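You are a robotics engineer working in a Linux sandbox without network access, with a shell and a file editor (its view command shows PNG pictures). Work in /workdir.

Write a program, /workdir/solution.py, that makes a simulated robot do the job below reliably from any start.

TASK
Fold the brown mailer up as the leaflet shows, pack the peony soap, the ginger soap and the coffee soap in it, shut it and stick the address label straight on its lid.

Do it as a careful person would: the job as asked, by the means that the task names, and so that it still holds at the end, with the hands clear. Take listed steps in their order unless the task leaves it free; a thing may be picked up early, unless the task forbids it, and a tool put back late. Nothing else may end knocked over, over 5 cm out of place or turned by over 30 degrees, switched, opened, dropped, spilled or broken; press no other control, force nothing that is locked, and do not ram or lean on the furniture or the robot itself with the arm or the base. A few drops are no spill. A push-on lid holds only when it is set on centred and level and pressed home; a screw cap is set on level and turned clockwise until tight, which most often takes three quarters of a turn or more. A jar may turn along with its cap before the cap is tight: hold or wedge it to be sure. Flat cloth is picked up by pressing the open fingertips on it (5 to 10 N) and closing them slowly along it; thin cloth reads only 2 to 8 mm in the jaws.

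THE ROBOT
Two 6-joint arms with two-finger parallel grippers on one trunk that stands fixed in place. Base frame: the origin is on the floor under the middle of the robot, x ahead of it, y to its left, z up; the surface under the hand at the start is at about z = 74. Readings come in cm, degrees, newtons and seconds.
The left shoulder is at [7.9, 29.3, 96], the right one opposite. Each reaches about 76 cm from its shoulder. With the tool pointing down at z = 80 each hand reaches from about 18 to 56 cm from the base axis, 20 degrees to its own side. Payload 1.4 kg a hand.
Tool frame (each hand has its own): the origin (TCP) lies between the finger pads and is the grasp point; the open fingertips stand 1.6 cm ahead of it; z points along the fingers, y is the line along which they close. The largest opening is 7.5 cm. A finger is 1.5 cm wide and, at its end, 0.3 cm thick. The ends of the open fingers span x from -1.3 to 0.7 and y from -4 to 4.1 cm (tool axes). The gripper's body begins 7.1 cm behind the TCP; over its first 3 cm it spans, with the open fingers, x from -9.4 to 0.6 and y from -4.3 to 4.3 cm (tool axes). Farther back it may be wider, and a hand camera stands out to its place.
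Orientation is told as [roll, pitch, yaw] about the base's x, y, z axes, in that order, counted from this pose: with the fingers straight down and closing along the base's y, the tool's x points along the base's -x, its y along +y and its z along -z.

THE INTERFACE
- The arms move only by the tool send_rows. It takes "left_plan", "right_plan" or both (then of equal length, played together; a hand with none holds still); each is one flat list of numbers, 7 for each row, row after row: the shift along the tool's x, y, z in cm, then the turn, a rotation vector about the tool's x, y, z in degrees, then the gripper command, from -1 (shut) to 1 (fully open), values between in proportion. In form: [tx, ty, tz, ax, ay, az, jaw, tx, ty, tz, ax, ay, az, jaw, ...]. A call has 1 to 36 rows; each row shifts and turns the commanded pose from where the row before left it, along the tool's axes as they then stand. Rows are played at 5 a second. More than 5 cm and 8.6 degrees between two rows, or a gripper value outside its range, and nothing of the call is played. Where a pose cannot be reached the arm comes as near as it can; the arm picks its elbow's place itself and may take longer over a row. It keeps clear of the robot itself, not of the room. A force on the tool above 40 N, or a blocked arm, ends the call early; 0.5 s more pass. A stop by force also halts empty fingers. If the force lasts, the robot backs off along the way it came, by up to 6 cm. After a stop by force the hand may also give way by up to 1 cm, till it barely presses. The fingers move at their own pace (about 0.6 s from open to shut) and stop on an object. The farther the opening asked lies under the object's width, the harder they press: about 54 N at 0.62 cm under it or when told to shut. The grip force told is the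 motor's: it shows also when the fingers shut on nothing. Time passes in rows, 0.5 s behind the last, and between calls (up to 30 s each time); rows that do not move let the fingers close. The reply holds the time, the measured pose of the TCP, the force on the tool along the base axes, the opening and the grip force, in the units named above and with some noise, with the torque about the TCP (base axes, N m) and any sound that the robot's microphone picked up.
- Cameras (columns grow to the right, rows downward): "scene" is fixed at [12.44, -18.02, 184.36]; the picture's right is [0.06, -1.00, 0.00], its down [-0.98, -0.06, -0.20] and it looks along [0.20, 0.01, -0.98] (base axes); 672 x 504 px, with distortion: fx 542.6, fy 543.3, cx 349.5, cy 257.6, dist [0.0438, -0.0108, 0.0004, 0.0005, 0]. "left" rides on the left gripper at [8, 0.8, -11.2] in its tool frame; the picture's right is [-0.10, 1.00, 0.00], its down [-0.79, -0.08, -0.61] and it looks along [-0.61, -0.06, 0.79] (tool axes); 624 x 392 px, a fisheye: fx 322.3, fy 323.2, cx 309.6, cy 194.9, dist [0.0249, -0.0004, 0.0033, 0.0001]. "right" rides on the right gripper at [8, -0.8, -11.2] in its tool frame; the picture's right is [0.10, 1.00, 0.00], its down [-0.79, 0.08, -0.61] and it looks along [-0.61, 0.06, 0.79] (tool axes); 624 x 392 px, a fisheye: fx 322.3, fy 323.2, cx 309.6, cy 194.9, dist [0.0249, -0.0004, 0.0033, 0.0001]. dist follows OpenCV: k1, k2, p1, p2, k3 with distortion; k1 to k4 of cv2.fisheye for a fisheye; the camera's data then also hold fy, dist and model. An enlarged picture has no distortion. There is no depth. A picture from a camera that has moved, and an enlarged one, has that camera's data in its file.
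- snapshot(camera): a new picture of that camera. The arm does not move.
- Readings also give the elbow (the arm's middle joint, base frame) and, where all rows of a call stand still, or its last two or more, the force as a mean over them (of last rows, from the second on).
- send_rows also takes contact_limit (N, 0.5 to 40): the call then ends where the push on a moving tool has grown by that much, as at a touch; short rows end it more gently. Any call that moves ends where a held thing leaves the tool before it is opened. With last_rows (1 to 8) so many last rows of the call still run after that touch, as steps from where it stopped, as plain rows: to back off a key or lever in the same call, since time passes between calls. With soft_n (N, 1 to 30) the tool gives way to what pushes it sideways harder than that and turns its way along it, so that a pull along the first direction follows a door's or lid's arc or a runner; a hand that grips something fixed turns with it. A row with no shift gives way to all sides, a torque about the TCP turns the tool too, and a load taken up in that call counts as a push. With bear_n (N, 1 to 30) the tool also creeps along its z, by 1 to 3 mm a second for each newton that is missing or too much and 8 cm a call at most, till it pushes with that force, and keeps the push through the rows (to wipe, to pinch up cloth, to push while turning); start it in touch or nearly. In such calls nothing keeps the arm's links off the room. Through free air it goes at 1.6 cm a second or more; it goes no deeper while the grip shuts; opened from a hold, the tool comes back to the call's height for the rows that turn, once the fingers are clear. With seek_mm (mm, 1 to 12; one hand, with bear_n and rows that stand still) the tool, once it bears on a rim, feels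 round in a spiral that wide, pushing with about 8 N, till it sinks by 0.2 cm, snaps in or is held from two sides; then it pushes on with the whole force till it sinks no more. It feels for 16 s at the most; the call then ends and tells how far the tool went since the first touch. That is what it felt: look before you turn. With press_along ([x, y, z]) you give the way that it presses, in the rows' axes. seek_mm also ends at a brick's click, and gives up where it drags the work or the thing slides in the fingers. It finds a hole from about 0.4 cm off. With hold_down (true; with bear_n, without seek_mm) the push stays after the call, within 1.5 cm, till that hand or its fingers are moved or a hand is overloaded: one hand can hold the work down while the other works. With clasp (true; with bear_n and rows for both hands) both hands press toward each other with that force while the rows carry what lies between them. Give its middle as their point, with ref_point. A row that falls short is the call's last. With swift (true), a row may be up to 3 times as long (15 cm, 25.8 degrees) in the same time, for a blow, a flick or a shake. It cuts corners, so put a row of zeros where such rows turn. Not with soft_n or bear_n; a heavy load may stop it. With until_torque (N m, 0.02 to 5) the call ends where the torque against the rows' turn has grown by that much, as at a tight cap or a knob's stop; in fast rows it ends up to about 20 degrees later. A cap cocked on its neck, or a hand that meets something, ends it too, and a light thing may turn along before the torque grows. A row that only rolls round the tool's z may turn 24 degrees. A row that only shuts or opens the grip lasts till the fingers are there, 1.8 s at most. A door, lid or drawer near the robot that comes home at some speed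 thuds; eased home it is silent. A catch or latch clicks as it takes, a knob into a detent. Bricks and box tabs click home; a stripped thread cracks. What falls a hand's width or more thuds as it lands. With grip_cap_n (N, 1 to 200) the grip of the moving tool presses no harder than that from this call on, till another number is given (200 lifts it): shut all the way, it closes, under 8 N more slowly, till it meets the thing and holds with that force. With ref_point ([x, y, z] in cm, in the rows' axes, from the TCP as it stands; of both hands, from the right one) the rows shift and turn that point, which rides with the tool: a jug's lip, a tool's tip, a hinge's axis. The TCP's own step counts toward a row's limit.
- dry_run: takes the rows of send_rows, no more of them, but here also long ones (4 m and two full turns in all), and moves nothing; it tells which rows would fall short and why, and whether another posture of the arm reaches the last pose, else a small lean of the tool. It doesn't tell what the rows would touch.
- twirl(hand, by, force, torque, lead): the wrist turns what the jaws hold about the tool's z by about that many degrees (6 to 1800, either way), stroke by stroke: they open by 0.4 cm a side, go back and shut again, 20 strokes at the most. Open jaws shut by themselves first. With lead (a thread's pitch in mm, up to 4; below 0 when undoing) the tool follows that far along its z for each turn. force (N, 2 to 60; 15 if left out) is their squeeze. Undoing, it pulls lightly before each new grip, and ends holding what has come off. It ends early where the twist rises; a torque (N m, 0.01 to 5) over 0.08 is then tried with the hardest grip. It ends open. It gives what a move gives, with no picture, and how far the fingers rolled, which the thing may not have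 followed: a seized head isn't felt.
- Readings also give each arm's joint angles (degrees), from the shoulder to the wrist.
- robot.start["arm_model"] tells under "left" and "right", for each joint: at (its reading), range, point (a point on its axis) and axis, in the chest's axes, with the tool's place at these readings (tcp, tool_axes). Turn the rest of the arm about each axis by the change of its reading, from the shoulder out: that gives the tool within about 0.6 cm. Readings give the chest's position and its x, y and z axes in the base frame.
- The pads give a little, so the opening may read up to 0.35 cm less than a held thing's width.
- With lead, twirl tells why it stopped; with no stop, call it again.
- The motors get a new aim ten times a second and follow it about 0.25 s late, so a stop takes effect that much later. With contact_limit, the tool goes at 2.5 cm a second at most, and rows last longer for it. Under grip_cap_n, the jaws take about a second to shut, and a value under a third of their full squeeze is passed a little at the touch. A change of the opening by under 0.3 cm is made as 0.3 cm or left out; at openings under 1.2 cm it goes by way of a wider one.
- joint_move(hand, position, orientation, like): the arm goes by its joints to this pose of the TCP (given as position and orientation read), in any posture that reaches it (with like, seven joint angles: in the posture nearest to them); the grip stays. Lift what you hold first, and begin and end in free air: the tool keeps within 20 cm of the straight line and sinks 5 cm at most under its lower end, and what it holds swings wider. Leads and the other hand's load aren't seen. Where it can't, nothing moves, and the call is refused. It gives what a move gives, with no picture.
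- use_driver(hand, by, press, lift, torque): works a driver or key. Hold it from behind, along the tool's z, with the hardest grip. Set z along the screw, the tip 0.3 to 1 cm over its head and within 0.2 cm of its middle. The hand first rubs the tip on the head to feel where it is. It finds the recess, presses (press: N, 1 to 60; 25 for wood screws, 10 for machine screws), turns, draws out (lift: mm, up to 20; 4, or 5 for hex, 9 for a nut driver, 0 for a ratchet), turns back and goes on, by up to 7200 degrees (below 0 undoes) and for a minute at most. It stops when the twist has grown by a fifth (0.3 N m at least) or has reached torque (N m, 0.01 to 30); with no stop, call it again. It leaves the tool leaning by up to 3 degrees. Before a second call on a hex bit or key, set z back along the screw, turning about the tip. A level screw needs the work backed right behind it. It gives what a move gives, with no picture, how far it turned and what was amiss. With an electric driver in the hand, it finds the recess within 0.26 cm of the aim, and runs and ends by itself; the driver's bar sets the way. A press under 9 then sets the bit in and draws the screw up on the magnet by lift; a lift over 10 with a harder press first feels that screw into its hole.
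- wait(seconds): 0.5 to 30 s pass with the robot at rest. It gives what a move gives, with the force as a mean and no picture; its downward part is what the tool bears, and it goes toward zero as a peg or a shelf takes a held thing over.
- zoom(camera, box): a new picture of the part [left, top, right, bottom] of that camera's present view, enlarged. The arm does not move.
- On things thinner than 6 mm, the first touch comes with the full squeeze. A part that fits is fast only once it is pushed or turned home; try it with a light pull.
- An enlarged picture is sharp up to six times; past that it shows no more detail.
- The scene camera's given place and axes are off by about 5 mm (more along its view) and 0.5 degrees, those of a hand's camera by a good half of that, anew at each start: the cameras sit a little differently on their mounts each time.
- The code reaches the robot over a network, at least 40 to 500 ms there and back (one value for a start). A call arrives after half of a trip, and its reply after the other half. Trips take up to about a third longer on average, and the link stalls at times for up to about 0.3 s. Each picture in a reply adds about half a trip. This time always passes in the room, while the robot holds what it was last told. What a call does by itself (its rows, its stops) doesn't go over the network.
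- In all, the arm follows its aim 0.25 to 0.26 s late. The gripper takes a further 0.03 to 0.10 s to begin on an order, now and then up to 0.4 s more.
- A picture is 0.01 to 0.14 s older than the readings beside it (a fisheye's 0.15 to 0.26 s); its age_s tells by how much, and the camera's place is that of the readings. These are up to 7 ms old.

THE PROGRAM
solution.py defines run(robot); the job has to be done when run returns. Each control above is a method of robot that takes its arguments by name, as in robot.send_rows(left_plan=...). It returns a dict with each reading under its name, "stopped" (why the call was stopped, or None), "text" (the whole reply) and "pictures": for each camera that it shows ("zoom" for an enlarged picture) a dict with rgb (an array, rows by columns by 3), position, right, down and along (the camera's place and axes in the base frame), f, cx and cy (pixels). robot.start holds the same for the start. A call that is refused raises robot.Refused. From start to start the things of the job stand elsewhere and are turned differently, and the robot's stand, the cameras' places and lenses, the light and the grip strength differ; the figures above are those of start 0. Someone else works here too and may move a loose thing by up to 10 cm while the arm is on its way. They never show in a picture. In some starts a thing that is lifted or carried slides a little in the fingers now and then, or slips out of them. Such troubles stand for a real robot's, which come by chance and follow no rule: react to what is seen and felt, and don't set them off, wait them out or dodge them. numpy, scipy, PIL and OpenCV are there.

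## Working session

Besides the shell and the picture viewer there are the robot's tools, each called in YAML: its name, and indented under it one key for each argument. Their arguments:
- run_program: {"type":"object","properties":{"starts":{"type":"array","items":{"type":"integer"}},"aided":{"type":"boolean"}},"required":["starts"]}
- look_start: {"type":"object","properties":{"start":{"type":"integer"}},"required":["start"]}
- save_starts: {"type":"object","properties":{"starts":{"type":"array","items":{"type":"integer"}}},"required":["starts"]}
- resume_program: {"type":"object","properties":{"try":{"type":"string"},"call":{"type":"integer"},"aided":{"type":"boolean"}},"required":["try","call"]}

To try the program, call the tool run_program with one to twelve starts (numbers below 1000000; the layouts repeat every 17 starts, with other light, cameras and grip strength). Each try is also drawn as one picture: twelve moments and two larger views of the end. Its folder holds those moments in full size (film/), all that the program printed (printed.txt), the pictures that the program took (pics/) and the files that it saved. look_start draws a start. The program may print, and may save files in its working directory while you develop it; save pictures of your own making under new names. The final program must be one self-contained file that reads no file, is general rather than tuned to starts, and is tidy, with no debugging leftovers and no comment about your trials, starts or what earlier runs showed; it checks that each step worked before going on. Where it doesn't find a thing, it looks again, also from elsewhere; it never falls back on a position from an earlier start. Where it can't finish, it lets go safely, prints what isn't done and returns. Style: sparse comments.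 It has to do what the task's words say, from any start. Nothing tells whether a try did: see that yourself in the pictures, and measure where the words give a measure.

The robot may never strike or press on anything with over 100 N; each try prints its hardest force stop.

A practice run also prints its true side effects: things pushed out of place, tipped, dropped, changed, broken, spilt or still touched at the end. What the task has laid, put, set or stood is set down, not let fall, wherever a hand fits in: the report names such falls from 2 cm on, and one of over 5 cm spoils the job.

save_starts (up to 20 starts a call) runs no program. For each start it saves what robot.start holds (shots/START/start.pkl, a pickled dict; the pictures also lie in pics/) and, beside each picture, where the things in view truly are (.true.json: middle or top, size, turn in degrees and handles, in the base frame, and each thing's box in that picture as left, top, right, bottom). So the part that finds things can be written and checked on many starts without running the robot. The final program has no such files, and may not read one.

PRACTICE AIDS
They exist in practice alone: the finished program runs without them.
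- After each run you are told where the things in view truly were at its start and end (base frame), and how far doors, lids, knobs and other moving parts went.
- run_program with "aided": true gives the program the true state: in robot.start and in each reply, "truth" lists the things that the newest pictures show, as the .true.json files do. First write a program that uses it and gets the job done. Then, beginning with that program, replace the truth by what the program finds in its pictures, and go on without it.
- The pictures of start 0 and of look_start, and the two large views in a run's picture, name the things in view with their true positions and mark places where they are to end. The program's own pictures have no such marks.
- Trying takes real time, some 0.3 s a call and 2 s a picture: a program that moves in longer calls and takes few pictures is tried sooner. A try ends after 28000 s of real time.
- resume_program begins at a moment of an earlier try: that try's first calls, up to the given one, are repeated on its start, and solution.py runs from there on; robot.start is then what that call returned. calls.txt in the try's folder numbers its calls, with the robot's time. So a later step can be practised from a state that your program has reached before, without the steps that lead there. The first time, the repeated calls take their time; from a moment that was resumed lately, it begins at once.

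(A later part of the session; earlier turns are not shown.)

```bash
cd /workdir && ls && wc -l src/*.py exp/h.py dev.py && cat build.sh && cat src/l_shut.py
```

```text
__pycache__
ana1.py
ana10.py
ana11.py
ana12.py
ana13.py
ana2.py
ana3.py
ana4.py
ana5.py
ana6.py
ana7.py
ana8.py
ana9.py
build.sh
dev.py
dry.py
exp
j_fold_inchworm.bak
lag.pkl
lg.py
maps.py
mont.py
off.py
pics
pnp.pkl
rect0.py
relook.py
resume.txt
runs
shots
solution.py
src
start0
t1.py
t2.py
t3.py
t4.py
t5.py
tab.py
tq.py
  113 src/a_geom.py
   55 src/b_camera.py
  317 src/c_robot.py
  130 src/d_mailer.py
  265 src/e_track.py
   97 src/h_job.py
  325 src/j_fold.py
  142 src/l_shut.py
   80 exp/h.py
   32 dev.py
 1556 total
#!/bin/bash
# build.sh exp/file.py [resume checkpoint] : sources + dev helpers + experiment -> solution.py
cd /workdir; cat src/[a-y]_*.py dev.py exp/h.py $1 > solution.py; python3 -m py_compile solution.py
if [ -n "$2" ]; then echo $2 > resume.txt; else rm -f resume.txt; fi


UPRIGHT = {"back": 90}


def on_wing(angle, opening, torque=0.0, force=0.0):
    """The step that has a wing of the upright lid between the fingers."""
    crease = apply(fold(UPRIGHT)["lid"], (18.4, WING_Y, CARD / 2))
    T = turn_about(crease, EZ, angle) @ touch(crease + 2.2 * EY + 0.5 * EZ, tilted(-90, 55, -90)).T
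    return Step(T, opening, force * EX, apply(inv(T), crease), torque * EZ)


def astride_wing(angle, rest, away=0.0):
    """The step with one finger behind the lid and the tip of the other on a wing's outer face."""
    wing = fold({**UPRIGHT, "left wing": angle})["left wing"]
    tip = apply(wing, (17.6, WING_Y + 3.4, -0.1 - away))
    opening = HALF_X + CARD / 2 + np.interp(angle, (118, 150), (1.4, -0.1)) - tip[0] - 0.12
    push = wing[:3, 2] * (0, 1, 0) * resistance("wing", angle, rest) / 3.6
    return touch(tip, tilted(-90, 68, -90), max(0.0, opening), -1, push)


def both(path):
    return dict.fromkeys(HANDS, path)


def backed(step, by, opening=None):
    return lifted(step, -by * step.T[:3, 2], opening)


def holding(job, hand, force=(0, 0, 0)):
    """The step in which a hand stays shut where it is and exerts a force."""
    return Step(job.step(hand).T, 0, force)


def fold_wing(job, hand):
    """Turns a wing in by a pinch, then squeezes it flat on the lid, which the other hand holds."""
    job.move({hand: [backed(on_wing(0, 3.5), 5), on_wing(0, 3.5)]}, speed=10, rest=1)
    job.arms.settle(hand)
    job.arms.grip({hand: 0})
    rest = set_by(122)
    turn = [(a, resistance("wing", a, 0)) for a in sweep(0, 132, 7)]
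    turn += [(a, resistance("wing", a, rest)) for a in sweep(122, rest, 8)]
    job.move({hand: [on_wing(a, 0, torque, torque / 19.5) for a, torque in turn],
              OTHER[hand]: [holding(job, OTHER[hand], (-torque / 19.5, 0, -8)) for _, torque in turn]})
    S(job, 'turned')
    free, start = on_wing(rest, 3.0), astride_wing(rest, rest, 0.8)
    job.move({hand: [free, free, backed(free, 6), lifted(start, 2 * EY + 3 * EZ), start]}, speed=12, rest=1)
    job.arms.settle(hand)
    S(job, 'start', HANDS, -1)
    for part in (sweep(rest, 90, 8), sweep(98, 130, 8), sweep(135, 178, 8)):
        arc = [astride_wing(a, rest) for a in part]
        job.move({hand: arc, OTHER[hand]: [holding(job, OTHER[hand], step.load[:3] - 8 * EZ) for step in arc]}, rest=2)
        S(job, 'swept', HANDS, -1)


def fold_wings(job):
    """Bends both wings right over, so that they stay square to the lid."""
    job.travel(both(backed(on_wing(0, 3.5), 6)), height=15)
    across = lifted(astride_wing(178, 178), 1.8 * EY, 3.5)
    job.move({"right": across}, speed=10, rest=1)
    job.arms.settle("right")
    job.arms.grip({"right": 0})
    fold_wing(job, "left")
    job.move({"left": holding(job, "left"), "right": [holding(job, "right"), across]})
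    fold_wing(job, "right")
    job.move({"right": holding(job, "right", -8 * EZ), "left": off_wing()}, speed=12)
    job.track.expect({"left wing": 96, "right wing": 172}, 4)


def off_wing():
    clear = astride_wing(88, 92, 1.0)
    return [astride_wing(a, 92) for a in sweep(170, 90, 10)] + [clear, lifted(clear, 2 * EY + 2 * EZ), touch((3, 14, 19), tilted(-90, 48, -90), 5)]


def on_tuck(angle, opening, rest=None):
    """The step that has the tuck flap of the upright lid between the fingers."""
    crease = apply(fold(UPRIGHT)["lid"], (TUCK_X, 0.5, CARD / 2))
    T = turn_about(crease, -EY, angle) @ touch(crease + 1.8 * EZ, tilted(-90, 42, -90)).T
    if rest is None:
        return Step(T, opening)
    torque = resistance("tuck", angle, rest)
    return Step(T, opening, (0, 0, -4), apply(inv(T), crease), -torque * EY)


def start_tuck(job, hand):
    """Bends the tuck flap forward by a pinch, as far as the wrist goes."""
    turns = [a for a in sweep(0, 80, 2) if job.margin(hand, on_tuck(a, 0)) > 15]
    start = on_tuck(0, 5)
    job.travel({hand: lifted(start, 12 * EY + EZ)}, height=18)
    job.move({hand: start}, speed=12, rest=1)
    job.arms.settle(hand)
    job.arms.grip({hand: 0})
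    job.move({hand: [on_tuck(a, 0, 0) for a in (0, *sweep(0, turns[-1], 6))]}, rest=1)
    S(job, 'turned', [hand])
    rest = set_by(turns[-1] - 4)
    free = on_tuck(rest, 3.5)
    job.move({hand: [on_tuck(a, 0, rest) for a in sweep(turns[-1], rest, 8)] + [free, free, backed(free, 7.5)]}, speed=12)
    job.track.expect({"tuck": rest, "lid": 0}, 5)


def astride_corner(lid, tuck, lean, slack=0.0, away=0.0, force=(0, 0, 0)):
    """The step with one fingertip on the tuck flap and the other behind the lid, either side of their crease."""
    frames = fold({**UPRIGHT, "lid": lid, "tuck": tuck})
    tip = apply(frames["tuck"], (TUCK_X + 3.6, 1, -0.1 - away))
    opening = apply(inv(frames["lid"]), tip)[2] / cos(lid - lean) - 0.12 + slack
    return touch(tip, rot(EY, -lean) @ tilted(-90, 40, -90), opening, -1, force)


def on_lid(lid, lean, opening, press):
    tip = apply(fold({**UPRIGHT, "lid": lid})["lid"], (TUCK_X - 3.3, 1, 0))
    return touch(tip, rot(EY, -lean) @ tilted(-90, 40, -90), opening, 1, -press * EZ)


def shut_lid(job, hand):
    """Takes the lid by its corner with the tuck flap squeezed in, brings that flap inside the front wall and presses the lid home."""
    rest, lid, bent = job.angles["tuck"], job.angles["lid"], 116
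    start = astride_corner(lid, rest, 5, 2.5, 1.4)
    job.move({hand: [lifted(start, 3 * EZ + 4 * EY), start]}, speed=10, rest=1)
    job.arms.settle(hand)
    S(job, 'start', [hand], -1)
    for part in np.array_split(sweep(rest, bent, 5), 5):
        arc = [astride_corner(lid + t / 30, t, np.interp(t, (rest, 100), (5, -12)), np.interp(t, (95, bent), (2, 0)),
                              force=vec(-cos(min(t, 90)), 0, -sin(t)) * resistance("tuck", t, rest) / 4.2) for t in part]
        job.move({hand: arc, OTHER[hand]: [holding(job, OTHER[hand], (-step.load[0], 0, -4)) for step in arc]}, rest=1)
        S(job, f't{part[-1]:.0f}', HANDS, -1)
    job.move({OTHER[hand]: off_wing()}, speed=12)
    S(job, 'corner', [hand], -1)
    ckpt(job, 'corner')

    def lowered(a):
        down = np.interp(a, (15, 67), (10, 6))
        return astride_corner(a, bent, a - 21, force=(min(0, down * sin(a) - resistance("lid", a, lid) / 8.5) / cos(a), 0, -down))

    for part in (sweep(lid + 8, 30, 5), sweep(35, 55, 5), sweep(58, 67, 3)):
        job.move({hand: [lowered(a) for a in part]}, rest=1)
        S(job, 'lowered', [hand], -1)
    job.move({hand: [on_lid(68, 30, 5.4, 6), on_lid(70, 15, 6.8, 7)]}, rest=1)
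    S(job, 'opened', [hand], 1)
    job.move({hand: [on_lid(a, 12, 7.2, 8) for a in sweep(74, 90, 4)] + [on_lid(92, 12, 7.2, 12)]}, rest=2)
    S(job, 'pressed', [hand], 1)
    job.move({hand: [on_lid(90, 12, 7.2, 3), lifted(on_lid(90, 12, 7.2, 0), 7 * EZ)]}, speed=10)
    job.track.expect({"tuck": 90, "lid": 90, "left wing": 90, "right wing": 90}, 3)
```

```bash
cd /workdir && cat src/h_job.py src/j_fold.py
```

```text
def facing(along, closing):
    """Tool axes for fingers that point along one direction and close along another."""
    z = unit(along)
    y = unit(closing - z * dot(z, np.asarray(closing, float)))
    return np.column_stack([np.cross(y, z), y, z])


def tilted(yaw=0.0, lean=0.0, toward=0.0):
    """Tool axes: fingers down, turned by yaw, then leant so that they point toward a compass direction."""
    return rot(rot(EZ, toward) @ -EY, lean) @ rot(EZ, yaw) @ TOOL_DOWN


def tip_of(T, opening, finger):
    """Where a fingertip (1 or -1 along the tool's y, 0 for the middle) is."""
    return apply(T, (0.3, finger * (opening / 2 + 0.12) if finger else 0, 1.6))


def touch(place, R, opening=None, finger=0, force=(0, 0, 0), torque=(0, 0, 0)):
    """The step that puts a fingertip at a place."""
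    tip = tip_of(np.eye(4), opening, finger)
    return Step(pose(np.asarray(place, float) - R @ tip, R), opening, force, tip, torque)


def own(hand, name):
    """A panel's name, given its name in the mirror image that the hand's steps are written in."""
    return re.sub("left|right", lambda m: hand if m.group() == "left" else OTHER[hand], name)


class Job:
    def __init__(self, robot):
        self.robot = robot
        self.arms = Arms(robot)
        self.track = Tracker(self.arms)
        self.scene = Camera(robot.start["pictures"]["scene"])

    @property
    def place(self):
        return self.track.place

    @property
    def angles(self):
        return self.track.angles

    def picture(self, source):
        if source in HANDS:
            return View(source, self.robot.snapshot(camera=source)["pictures"][source], self.arms)
        uv = self.scene.project(apply(self.place, box_corners((-14, 28), (-26, 26), (0, 16))))
        low, high = np.clip([uv.min(axis=0), uv.max(axis=0)], 0, self.scene.size).astype(int).tolist()
        return View(source, self.robot.zoom(camera="scene", box=low + high)["pictures"]["zoom"], self.arms)

    def look(self, *sources, shapes=()):
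        views = [self.picture(source) for source in sources]
        self.found = self.track.fit(views, shapes)
        return views

    def measure(self, hand, name, angles, *sources):
        """Looks for a crease's angle. The name is the one in the hand's mirror image."""
        name = own(hand, name)
        self.look(*sources, shapes=[{name: a} for a in angles])
        return self.angles[name]

    def move(self, paths, **options):
        """Moves hands by steps in the mailer's frame. They are written for the left hand and mirrored for the right."""
        paths = {h: [step.mirrored(SIDE[h]) for step in as_steps(p)] for h, p in paths.items()}
        return self.arms.move(paths, self.place, **options)

    def at(self, hand):
        return Step(inv(self.place) @ self.arms[hand].at).mirrored(SIDE[hand]).T

    def step(self, hand):
        """The hand's last step, as steps are written."""
        return self.arms[hand].step.placed(inv(self.place)).mirrored(SIDE[hand])

    def tip(self, hand, finger=0):
        return tip_of(self.at(hand), self.arms[hand].width, finger)

    def angles_for(self, hand):
        """The creases' angles as they are in the mirror image that the hand's steps are written in."""
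        return {name: self.angles[own(hand, name)] for name in CREASES}

    def travel(self, goals, height=9.0):
        """Moves hands over the mailer, with the fingertips at least this high on the way."""
        paths = {}
        for hand, goal in goals.items():
            here = Step(self.at(hand), self.arms[hand].step.opening)
            up = [lifted(s, EZ * max(0, height + 1.6 - s.T[2, 3])) for s in (here, goal)]
            paths[hand] = up + [goal]
        self.move(paths, rest=2)

    def margin(self, hand, path):
        return min(self.arms[hand].margin(self.place @ step.mirrored(SIDE[hand]).T) for step in as_steps(path))

    def choose(self, hand, options, path):
        """The first option whose path the arm follows with ease, or else the one it follows best."""
        return max(options, key=lambda option: min(7.0, self.margin(hand, path(option))))


CREASE_LENGTH = {"front": 21, "back": 21, "lid": 19.5, "tuck": 18.4, "side": 11.6, "wing": 10.5, "ear": 6.25}


def set_by(angle):
    """The angle to which a crease springs back after being bent so far."""
    return max(0.0, 0.6 * (angle - 15))


def resistance(kind, angle, rest):
    """The torque (N cm) that holds a crease at an angle, given the angle at which it rests."""
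    peak = max(angle, max(rest, 0) / 0.6 + 15)
    share = max(0.0, angle - set_by(peak)) / (peak - set_by(peak))
    return CREASE_LENGTH[kind] * np.interp(peak, (30, 55), (3.2, 1.7)) * share


def sweep(start, end, step=10):
    return np.linspace(start, end, int(np.ceil(abs(end - start) / step)) + 1)


def lifted(step, by, opening=None):
    return Step(shifted(step.T, by), step.opening if opening is None else opening)


def pushing(frame, edge, outward, R, finger, depth, force=0.0, away=None, opening=5.0):
    """The step in which a finger lies against the outer face of a panel, depth inside a point of its edge.

    While the panel is still low the finger also bears on that edge, to carry it by friction.
    """
    edge = apply(frame, (*edge, CARD / 2))
    along, push = frame[:3, :3] @ vec(*outward, 0), frame[:3, 2]
    slant = min(0, wrap(atan2(R[:, 2] @ push, -R[:, 2] @ along) - 60) + 60)
    down, side = push * sin(slant) - along * cos(slant), push * cos(slant) + along * sin(slant)
    away = max(-1.0, slant / 35) if away is None else away
    tip = edge + min(depth, (edge[2] - 0.6) / max(0.1, -down[2]) if slant else depth) * down - (0.25 + away) * side
    return touch(tip, R, opening, finger, force * push - along * (force > 0) * np.interp(slant, (-35, -10), (2.5 + 0.5 * force, 0)))


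def land(job, steps):
    """Brings hands down gently until they press as their steps say."""
    job.move({h: [lifted(s, 1.5 * EZ), lifted(s, 0.8 * EZ)] for h, s in steps.items()}, speed=8, rest=1)
    job.arms.settle(*steps)
    job.move({h: [lifted(s, z * EZ) for z in (0.4, 0.1, -0.2)] + [lifted(s, 0).toward(s, x) for x in (0.3, 0.6, 1)]
              for h, s in steps.items()})


def hold_base(job, hand, x, y, R, opening):
    step = touch((x, y, CARD), R, opening, force=(0, 0, -22))
    job.travel({hand: lifted(step, 3 * EZ)})
    land(job, {hand: step})


def pry(job, hand, name, kind, hinge, outward, length, postures, angle, enough, twice=False):
    """Clamps a flap between a fingertip in its crease and one beyond its edge and rolls it up, till it stays up enough."""
    hinge, outward = vec(*hinge, CARD), vec(*outward, 0)
    axis, inner = np.cross(outward, EZ), -np.sign(postures[0][:, 1] @ outward)
    clamp = max(13, 1.9 * resistance(kind, 15, 0) / length)
    press = -0.9 * clamp * EZ

    def rolled(R, a, opening=None):
        step = touch(hinge, rot(axis, a - 2) @ R, opening or length - 0.3, inner, press)
        step.opening -= 0 if opening else 0.3 + min(a / 10, 1)
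        return step

    R = job.choose(hand, postures, lambda R: rolled(R, angle))
    turns = [a for a in (0, 0, 1, 2, 4, 7, *sweep(10, angle, 5)) if job.margin(hand, rolled(R, a)) > 2]
    down = touch(hinge - 0.35 * outward, rot(axis, -2.3) @ R, min(OPEN, length + 1.2), inner)
    rest = job.angles[own(hand, name)]
    for _ in range(5):
        if rest > enough:
            return
        job.travel({hand: lifted(down, (2.5 + length * sin(rest)) * EZ)})
        job.look(hand)
        land(job, {hand: Step(down.T, down.opening, (0, 0, -12))})
        job.move({hand: Step(down.T, length - 0.4, (0, 0, -12))}, rest=5, grip_cap_n=20)
        S(job, 'clamp', [hand], inner)
        job.move({hand: [rolled(R, a) for a in turns]}, grip_cap_n=clamp)
        S(job, 'rolled', [hand], inner)
        if twice and rest < 8:
            again = [rolled(R, a, OPEN) for a in (turns[-1], turns[-1], 3)] + [rolled(R, a) for a in (3, 3, 3, *turns[4:])]
            job.move({hand: again})
            S(job, 'again', [hand], inner)
        free = touch(hinge + 0.3 * EZ, rot(axis, turns[-1] - 2) @ R, OPEN, inner)
        job.move({hand: [free, touch(hinge + 2 * EZ, rot(axis, 25) @ R, OPEN, inner), lifted(down, 7 * EZ, OPEN)]},
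                 rest=2, grip_cap_n=200)
        job.track.may_have_moved(0.4, 1.5)
        rest = job.measure(hand, name, np.arange(0, 46, 3), hand)
    if rest < enough:
        raise Failed(f"the {own(hand, name)} flap would not lift")


def pry_side(job, hand):
    pry(job, hand, "left inner", "side", (0, INNER_Y), (0, 1), INNER_END - INNER_Y, [tilted(0, a, 0) for a in (10, 18, 26)], 60, 18)


def pry_back_ear(job, hand):
    pry(job, hand, "left back ear", "ear", (8.6, EAR_Y), (0, 1), EAR_END - EAR_Y, [tilted(0, a, 0) for a in (15, 22, 28)], 55, 14)


def pry_front(job, hand):
    pry(job, hand, "front", "front", (-HALF_X, 6), (-1, 0), WALL, [tilted(-90, a, -90) for a in (12, 20, 27)], 48, 17, True)


def push_over(job, hand, name, kind, edge, outward, R, angle, depth):
    """Folds a raised flap over with the shut fingers, while the other hand holds the blank."""
    angles = job.angles_for(hand)
    rest = angles[name]
    lever = np.subtract(edge, PANELS[name][1]) @ outward - depth
    finger = np.sign(R[:, 1] @ vec(*outward, 0))

    def step(a, force=0.0, away=None):
        return pushing(fold({**angles, name: a})[name], edge, outward, R, finger, depth, force, away)

    def bracing(push):
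        brace = hold.placed(np.eye(4))
        brace.load[:2] -= 0.8 * push.load[:2] * (1, -1)
        return brace

    hold = job.step(OTHER[hand])
    start = step(rest, away=0.8)
    job.travel({hand: lifted(start, 4 * EZ)})
    job.move({hand: lifted(start, 0.2 * EZ)}, speed=8, rest=1)
    job.arms.settle(hand)
    angles_on_way = (rest, rest, *sweep(rest, max(rest, 60), 5), *sweep(max(rest, 60) + 10, angle))
    arc = [step(a, 0.1 + resistance(kind, a, rest) / np.interp(a, (65, 120), (lever + depth, lever))) for a in angles_on_way]
    job.move({hand: arc, OTHER[hand]: [bracing(s) for s in arc]}, speed=8, rest=1)
    S(job, 'over', [hand], finger)
    job.move({hand: [step(angle + 4, x * resistance(kind, angle, rest) / lever) for x in (1.8, 2.6, 3.3)]}, rest=1)
    S(job, 'more', [hand], finger)
    back = [step(a, resistance(kind, a, set_by(angle)) / lever, 0.0) for a in sweep(angle, set_by(angle), 15)]
    clear = step(set_by(angle) - 8, away=1.0)
    job.move({hand: back + [clear, lifted(clear, 5 * EZ)]}, speed=12)


def fold_back_ear(job, hand):
    hold_base(job, OTHER[hand], 1, 5.5, tilted(0, 5, 0), 5)
    push_over(job, hand, "left back ear", "ear", (8.7, EAR_END), (0, 1), tilted(0, 30, -50), 168, 1.6)


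def fold_front(job, hand):
    hold_base(job, OTHER[hand], 3.8, 5.5, tilted(0, 5, 0), OPEN)
    lean = np.interp(job.place[0, 3], (38, 43), (20, 30))
    push_over(job, hand, "front", "front", (-HALF_X - WALL, 6.5), (-1, 0), rot(EY, -lean) @ tilted(-90, 27, -90), 170, 1.8)


def on_front(angle, y, height, force=(0, 0, 0), opening=0.0, lean=20):
    """The step that has the front wall between the fingertips, at a height along the wall."""
    wall = fold({"front": angle})["front"]
    return touch(apply(wall, (-HALF_X - height, y, CARD / 2)), rot(EY, angle - 90) @ tilted(-90, lean, -90), opening, force=force)


def hold_front(job, hand, y=5.5):
    rest = job.angles["front"]
    job.travel({hand: on_front(rest, y, 9, opening=3)})
    job.move({hand: on_front(rest, y, 4.3, opening=3)}, speed=10, rest=1)
    job.arms.grip({hand: 0})
    job.move({hand: on_front(88, y, 4.3, (0, 0, -10))}, speed=5, rest=1)


def let_go_front(job, hand, y=5.5):
    rest = job.angles["front"]
    job.move({hand: [on_front(rest, y, 4.3), on_front(rest, y, 4.3, opening=3), on_front(rest, y, 9, opening=3)]}, speed=12)


def fold_front_ear(job, hand):
    """Swings an ear of the standing front wall inward, while the other hand holds that wall."""
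    R = tilted(0, 12, -90)
    rest = job.angles_for(hand)["left front ear"]

    def step(a, force=0.0, away=0.0):
        ear = fold({"front": 88, "left front ear": a})["left front ear"]
        behind = np.interp(a, (-45, 0, 40, 90), (3.0, 2.4, 1.7, 0.45)) + away
        return touch(apply(ear, (-HALF_X - 3.8, EAR_Y + 3.4, CARD / 2 - behind)), R, 0, force=force * ear[:3, 2])

    start = step(rest, away=1.0)
    job.travel({hand: lifted(start, 5 * EZ)})
    job.move({hand: start}, speed=10, rest=1)
    job.move({hand: [step(a, resistance("ear", a, rest) / 3.0) for a in sweep(rest, 172)]}, speed=8, rest=1)
    S(job, 'over')
    back = [step(a, resistance("ear", a, 93) / 3.4) for a in sweep(170, 93, 15)]
    clear = step(85, away=0.8)
    job.move({hand: back + [clear, lifted(clear, 5 * EZ)]}, speed=12)


PARK = touch((2, 16, 13), tilted(-80, 22, -85), OPEN)


def stand_back(job, *hands):
    job.travel(dict.fromkeys(hands, PARK))
    job.track.may_have_moved(0.5, 2)


def stand_front(job):
    """Bends the front wall right over, so that it springs back to upright."""
    def shape(a):
        return {"front": a, **{h + " front ear": np.interp(a, (65, 90), (0, -45)) for h in HANDS}}

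    for _ in range(4):
        if job.angles["front"] < 60:
            pry_front(job, "left")
        job.travel({"left": touch((-12, 8, 9), tilted(-90, 25, -90), 0)})
        fold_front(job, "left")
        stand_back(job, *HANDS)
        job.look(*HANDS, shapes=[shape(a) for a in np.arange(0, 100, 4)])
        S(job, 'front', [])
        if job.angles["front"] > 72:
            return
    raise Failed("the front wall would not stand up")


def turn_in_front_ear(job, hand):
    for _ in range(3):
        hold_front(job, OTHER[hand])
        fold_front_ear(job, hand)
        let_go_front(job, OTHER[hand])
        stand_back(job, *HANDS)
        if job.measure(hand, "left front ear", np.arange(-52, 100, 6), hand) > 78:
            return
    raise Failed(f"the {hand} front ear would not stay in")


def turn_in_back_ear(job, hand):
    for _ in range(3):
        pry_back_ear(job, hand)
        fold_back_ear(job, hand)
        stand_back(job, *HANDS)
        if job.measure(hand, "left back ear", np.arange(0, 100, 4), hand) > 78:
            return
    raise Failed(f"the {hand} back ear would not stay in")


def on_back_ear(start, angle, opening=0.0, press=0.0, lean=3.0):
    """The step that has a standing back ear between the fingers: taken at one angle of the back wall, turned to another."""
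    R = tilted(0, lean, 0)
    middle = apply(fold({"back": start, "left back ear": 90})["left back ear"], (HALF_X + 3.3, EAR_Y + 2.8, CARD / 2))
    hinge = vec(HALF_X, EAR_Y, CARD / 2)
    T = turn_about(hinge, -EY, angle - start) @ touch(middle - 0.5 * R[:, 2], R).T
    torque = resistance("back", angle, 0) if press else 0
    return Step(T, opening, -press * EZ, apply(inv(T), hinge), -torque * EY)


def raise_back(job):
    """Lifts the back wall by its ears, hand over hand. The right hand goes on holding it, and with it the blank."""
    stages = [("right", 0, 29), ("left", 29, 58), ("right", 58, 87)]
    job.travel({h: lifted(on_back_ear(a, a, 3.5), 5 * EZ) for h, a, _ in stages[:2]})
    for k, (hand, start, end) in enumerate(stages):
        job.move({hand: [lifted(on_back_ear(start, start, 3.5), 5 * EZ), on_back_ear(start, start, 3.5)]}, speed=12, rest=1)
        job.arms.settle(hand)
        job.arms.grip({hand: 0})
        if k:
            free = on_back_ear(stages[k - 1][1], start, 3.5)
            job.move({hand: [on_back_ear(start, start, press=17)] * 3,
                      OTHER[hand]: [free, free, free, Step(free.T @ pose((0, 0, -5)), 3.5)]}, speed=12)
            S(job, 'over', [hand])
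        job.move({hand: [on_back_ear(start, a, press=17) for a in (start, *sweep(start, end, 6))]}, rest=1)
        S(job, 'raised', [hand])
    job.track.expect({"back": 87}, 5)


def at_side(y, z, tilt, lean, opening, force=(0, 0)):
    """The step with the inner fingertip at a place in the box's cross-section."""
    return touch((0.3 + (lean - 12) / 16, y, z), rot(EX, -tilt) @ tilted(0, lean, 0), opening, -1, (0, *force))


def astride_side(z, opening, press=0.0):
    """The step with a side wall between the fingers, leant so far that the palm reaches the wall's top."""
    return Step(at_side(10.5 - opening / 2, z, 0, 46, opening).T, opening, -press * EZ, (0.4, 0, -7))


def roll_side(job, hand):
    """Carries a side wall up, rolls its inner wall over the ears and presses on the top till the tabs click."""
    low = min(2.0, 0.3 + 3.3 * sin(job.angles[hand + " inner"]))
    start = at_side(25.1, low, 45, 12, 0)
    job.travel({hand: lifted(start, 0.7 * EY + 5 * EZ)})
    job.move({hand: [lifted(start, 0.7 * EY + 2 * EZ), start]}, speed=8, rest=1)
    job.arms.settle(hand)
    job.move({hand: [at_side(23.2, low, 45, 12, 0), at_side(19.9, 1.7, 45, 12, 0)]}, speed=6, rest=1)
    arc = []
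    for a in sweep(14, 104, 6):
        reach = np.interp(a, (14, 50, 104), (9.2, 8.9, 8.3))
        lean, opening = np.interp(a, (14, 85), (12, 38)), np.interp(a, (35, 75), (0, 4.5))
        arc.append(at_side(HALF_Y + reach * cos(a), 0.14 + reach * sin(a), 45, lean, opening,
                           resistance("side", a - 8, 0) / 10 * vec(-sin(a), cos(a))))
    job.move({hand: arc}, speed=8, rest=1)
    S(job, 'arc', [hand], -1)
    job.move({hand: [at_side(6.9, 8.0, 35, 39, 4.9, (-2, -3)), at_side(6.2, 6.1, 15, 41, 5.0, (-2, -4)),
                     at_side(6.7, 4.3, 5, 44, 4.4, (-2, -3))]}, speed=5, rest=1)
    S(job, 'roll', [hand], -1)
    job.arms.sounds = ""
    job.move({hand: [at_side(8.0, 3.2, 0, 46, 3.0, (-2, -3)), astride_side(2.6, 1.5, 1), astride_side(2.0, 1.3, 5)]}, speed=5)
    S(job, 'roll', [hand], -1)


def lock_side(job, hand):
    """Sets the inner wall's tabs over their slots, without pinching, and presses on the top till they click."""
    for opening, press in ((1.0, 29), (1.05, 30), (0.97, 31), (1.0, 32), (1.09, 32)):
        job.move({hand: [astride_side(1.7, 1.4, 8)] * 2 + [astride_side(1.7, opening, x) for x in (8, 8, 8, 14, 20, 25, press)]}, rest=2)
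        S(job, 'press', [hand], -1);tab(job, hand)
        job.move({hand: [astride_side(1.7, 1.35, x) for x in (press, press, press, 20, 8)]})
        S(job, 'release', [hand], -1);tab(job, hand)
        if job.arms.sounds.count("click") >= 2:
            break
    else:
        raise Failed(f"the {hand} side did not lock")
    job.move({hand: astride_side(1.7, 1.35, 3)}, rest=1)
    job.track.expect({hand + part: 90 for part in (" outer", " top", " inner", " front ear", " back ear")}, 0.3)
    job.track.expect({"front": 89.5, "back": 89.5}, 1)


def let_go(job, hands, opening=3.5, by=8 * EZ):
    steps = {h: Step(job.at(h), opening) for h in hands}
    job.move({h: [step, step, lifted(step, by)] for h, step in steps.items()}, speed=14)


def carry_box(job, hand, place):
    """Slides the mailer to a new place by the side wall that is between the fingers."""
    job.move({hand: Step(job.at(hand), 0)}, rest=3)
    held = Step(job.at(hand), 0)
    job.track.place = place
    job.move({hand: held}, speed=10, spin=20, rest=1)
    job.move({hand: Step(held.T, 0, -12 * EZ, (0.4, 0, -4))}, rest=1)
    job.track.place = job.arms[hand].at @ inv(held.mirrored(SIDE[hand]).T)
    job.track.place = on_table(*job.place[:2, 3], heading(job.place))
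    job.track.may_have_moved(0.8, 3)
```

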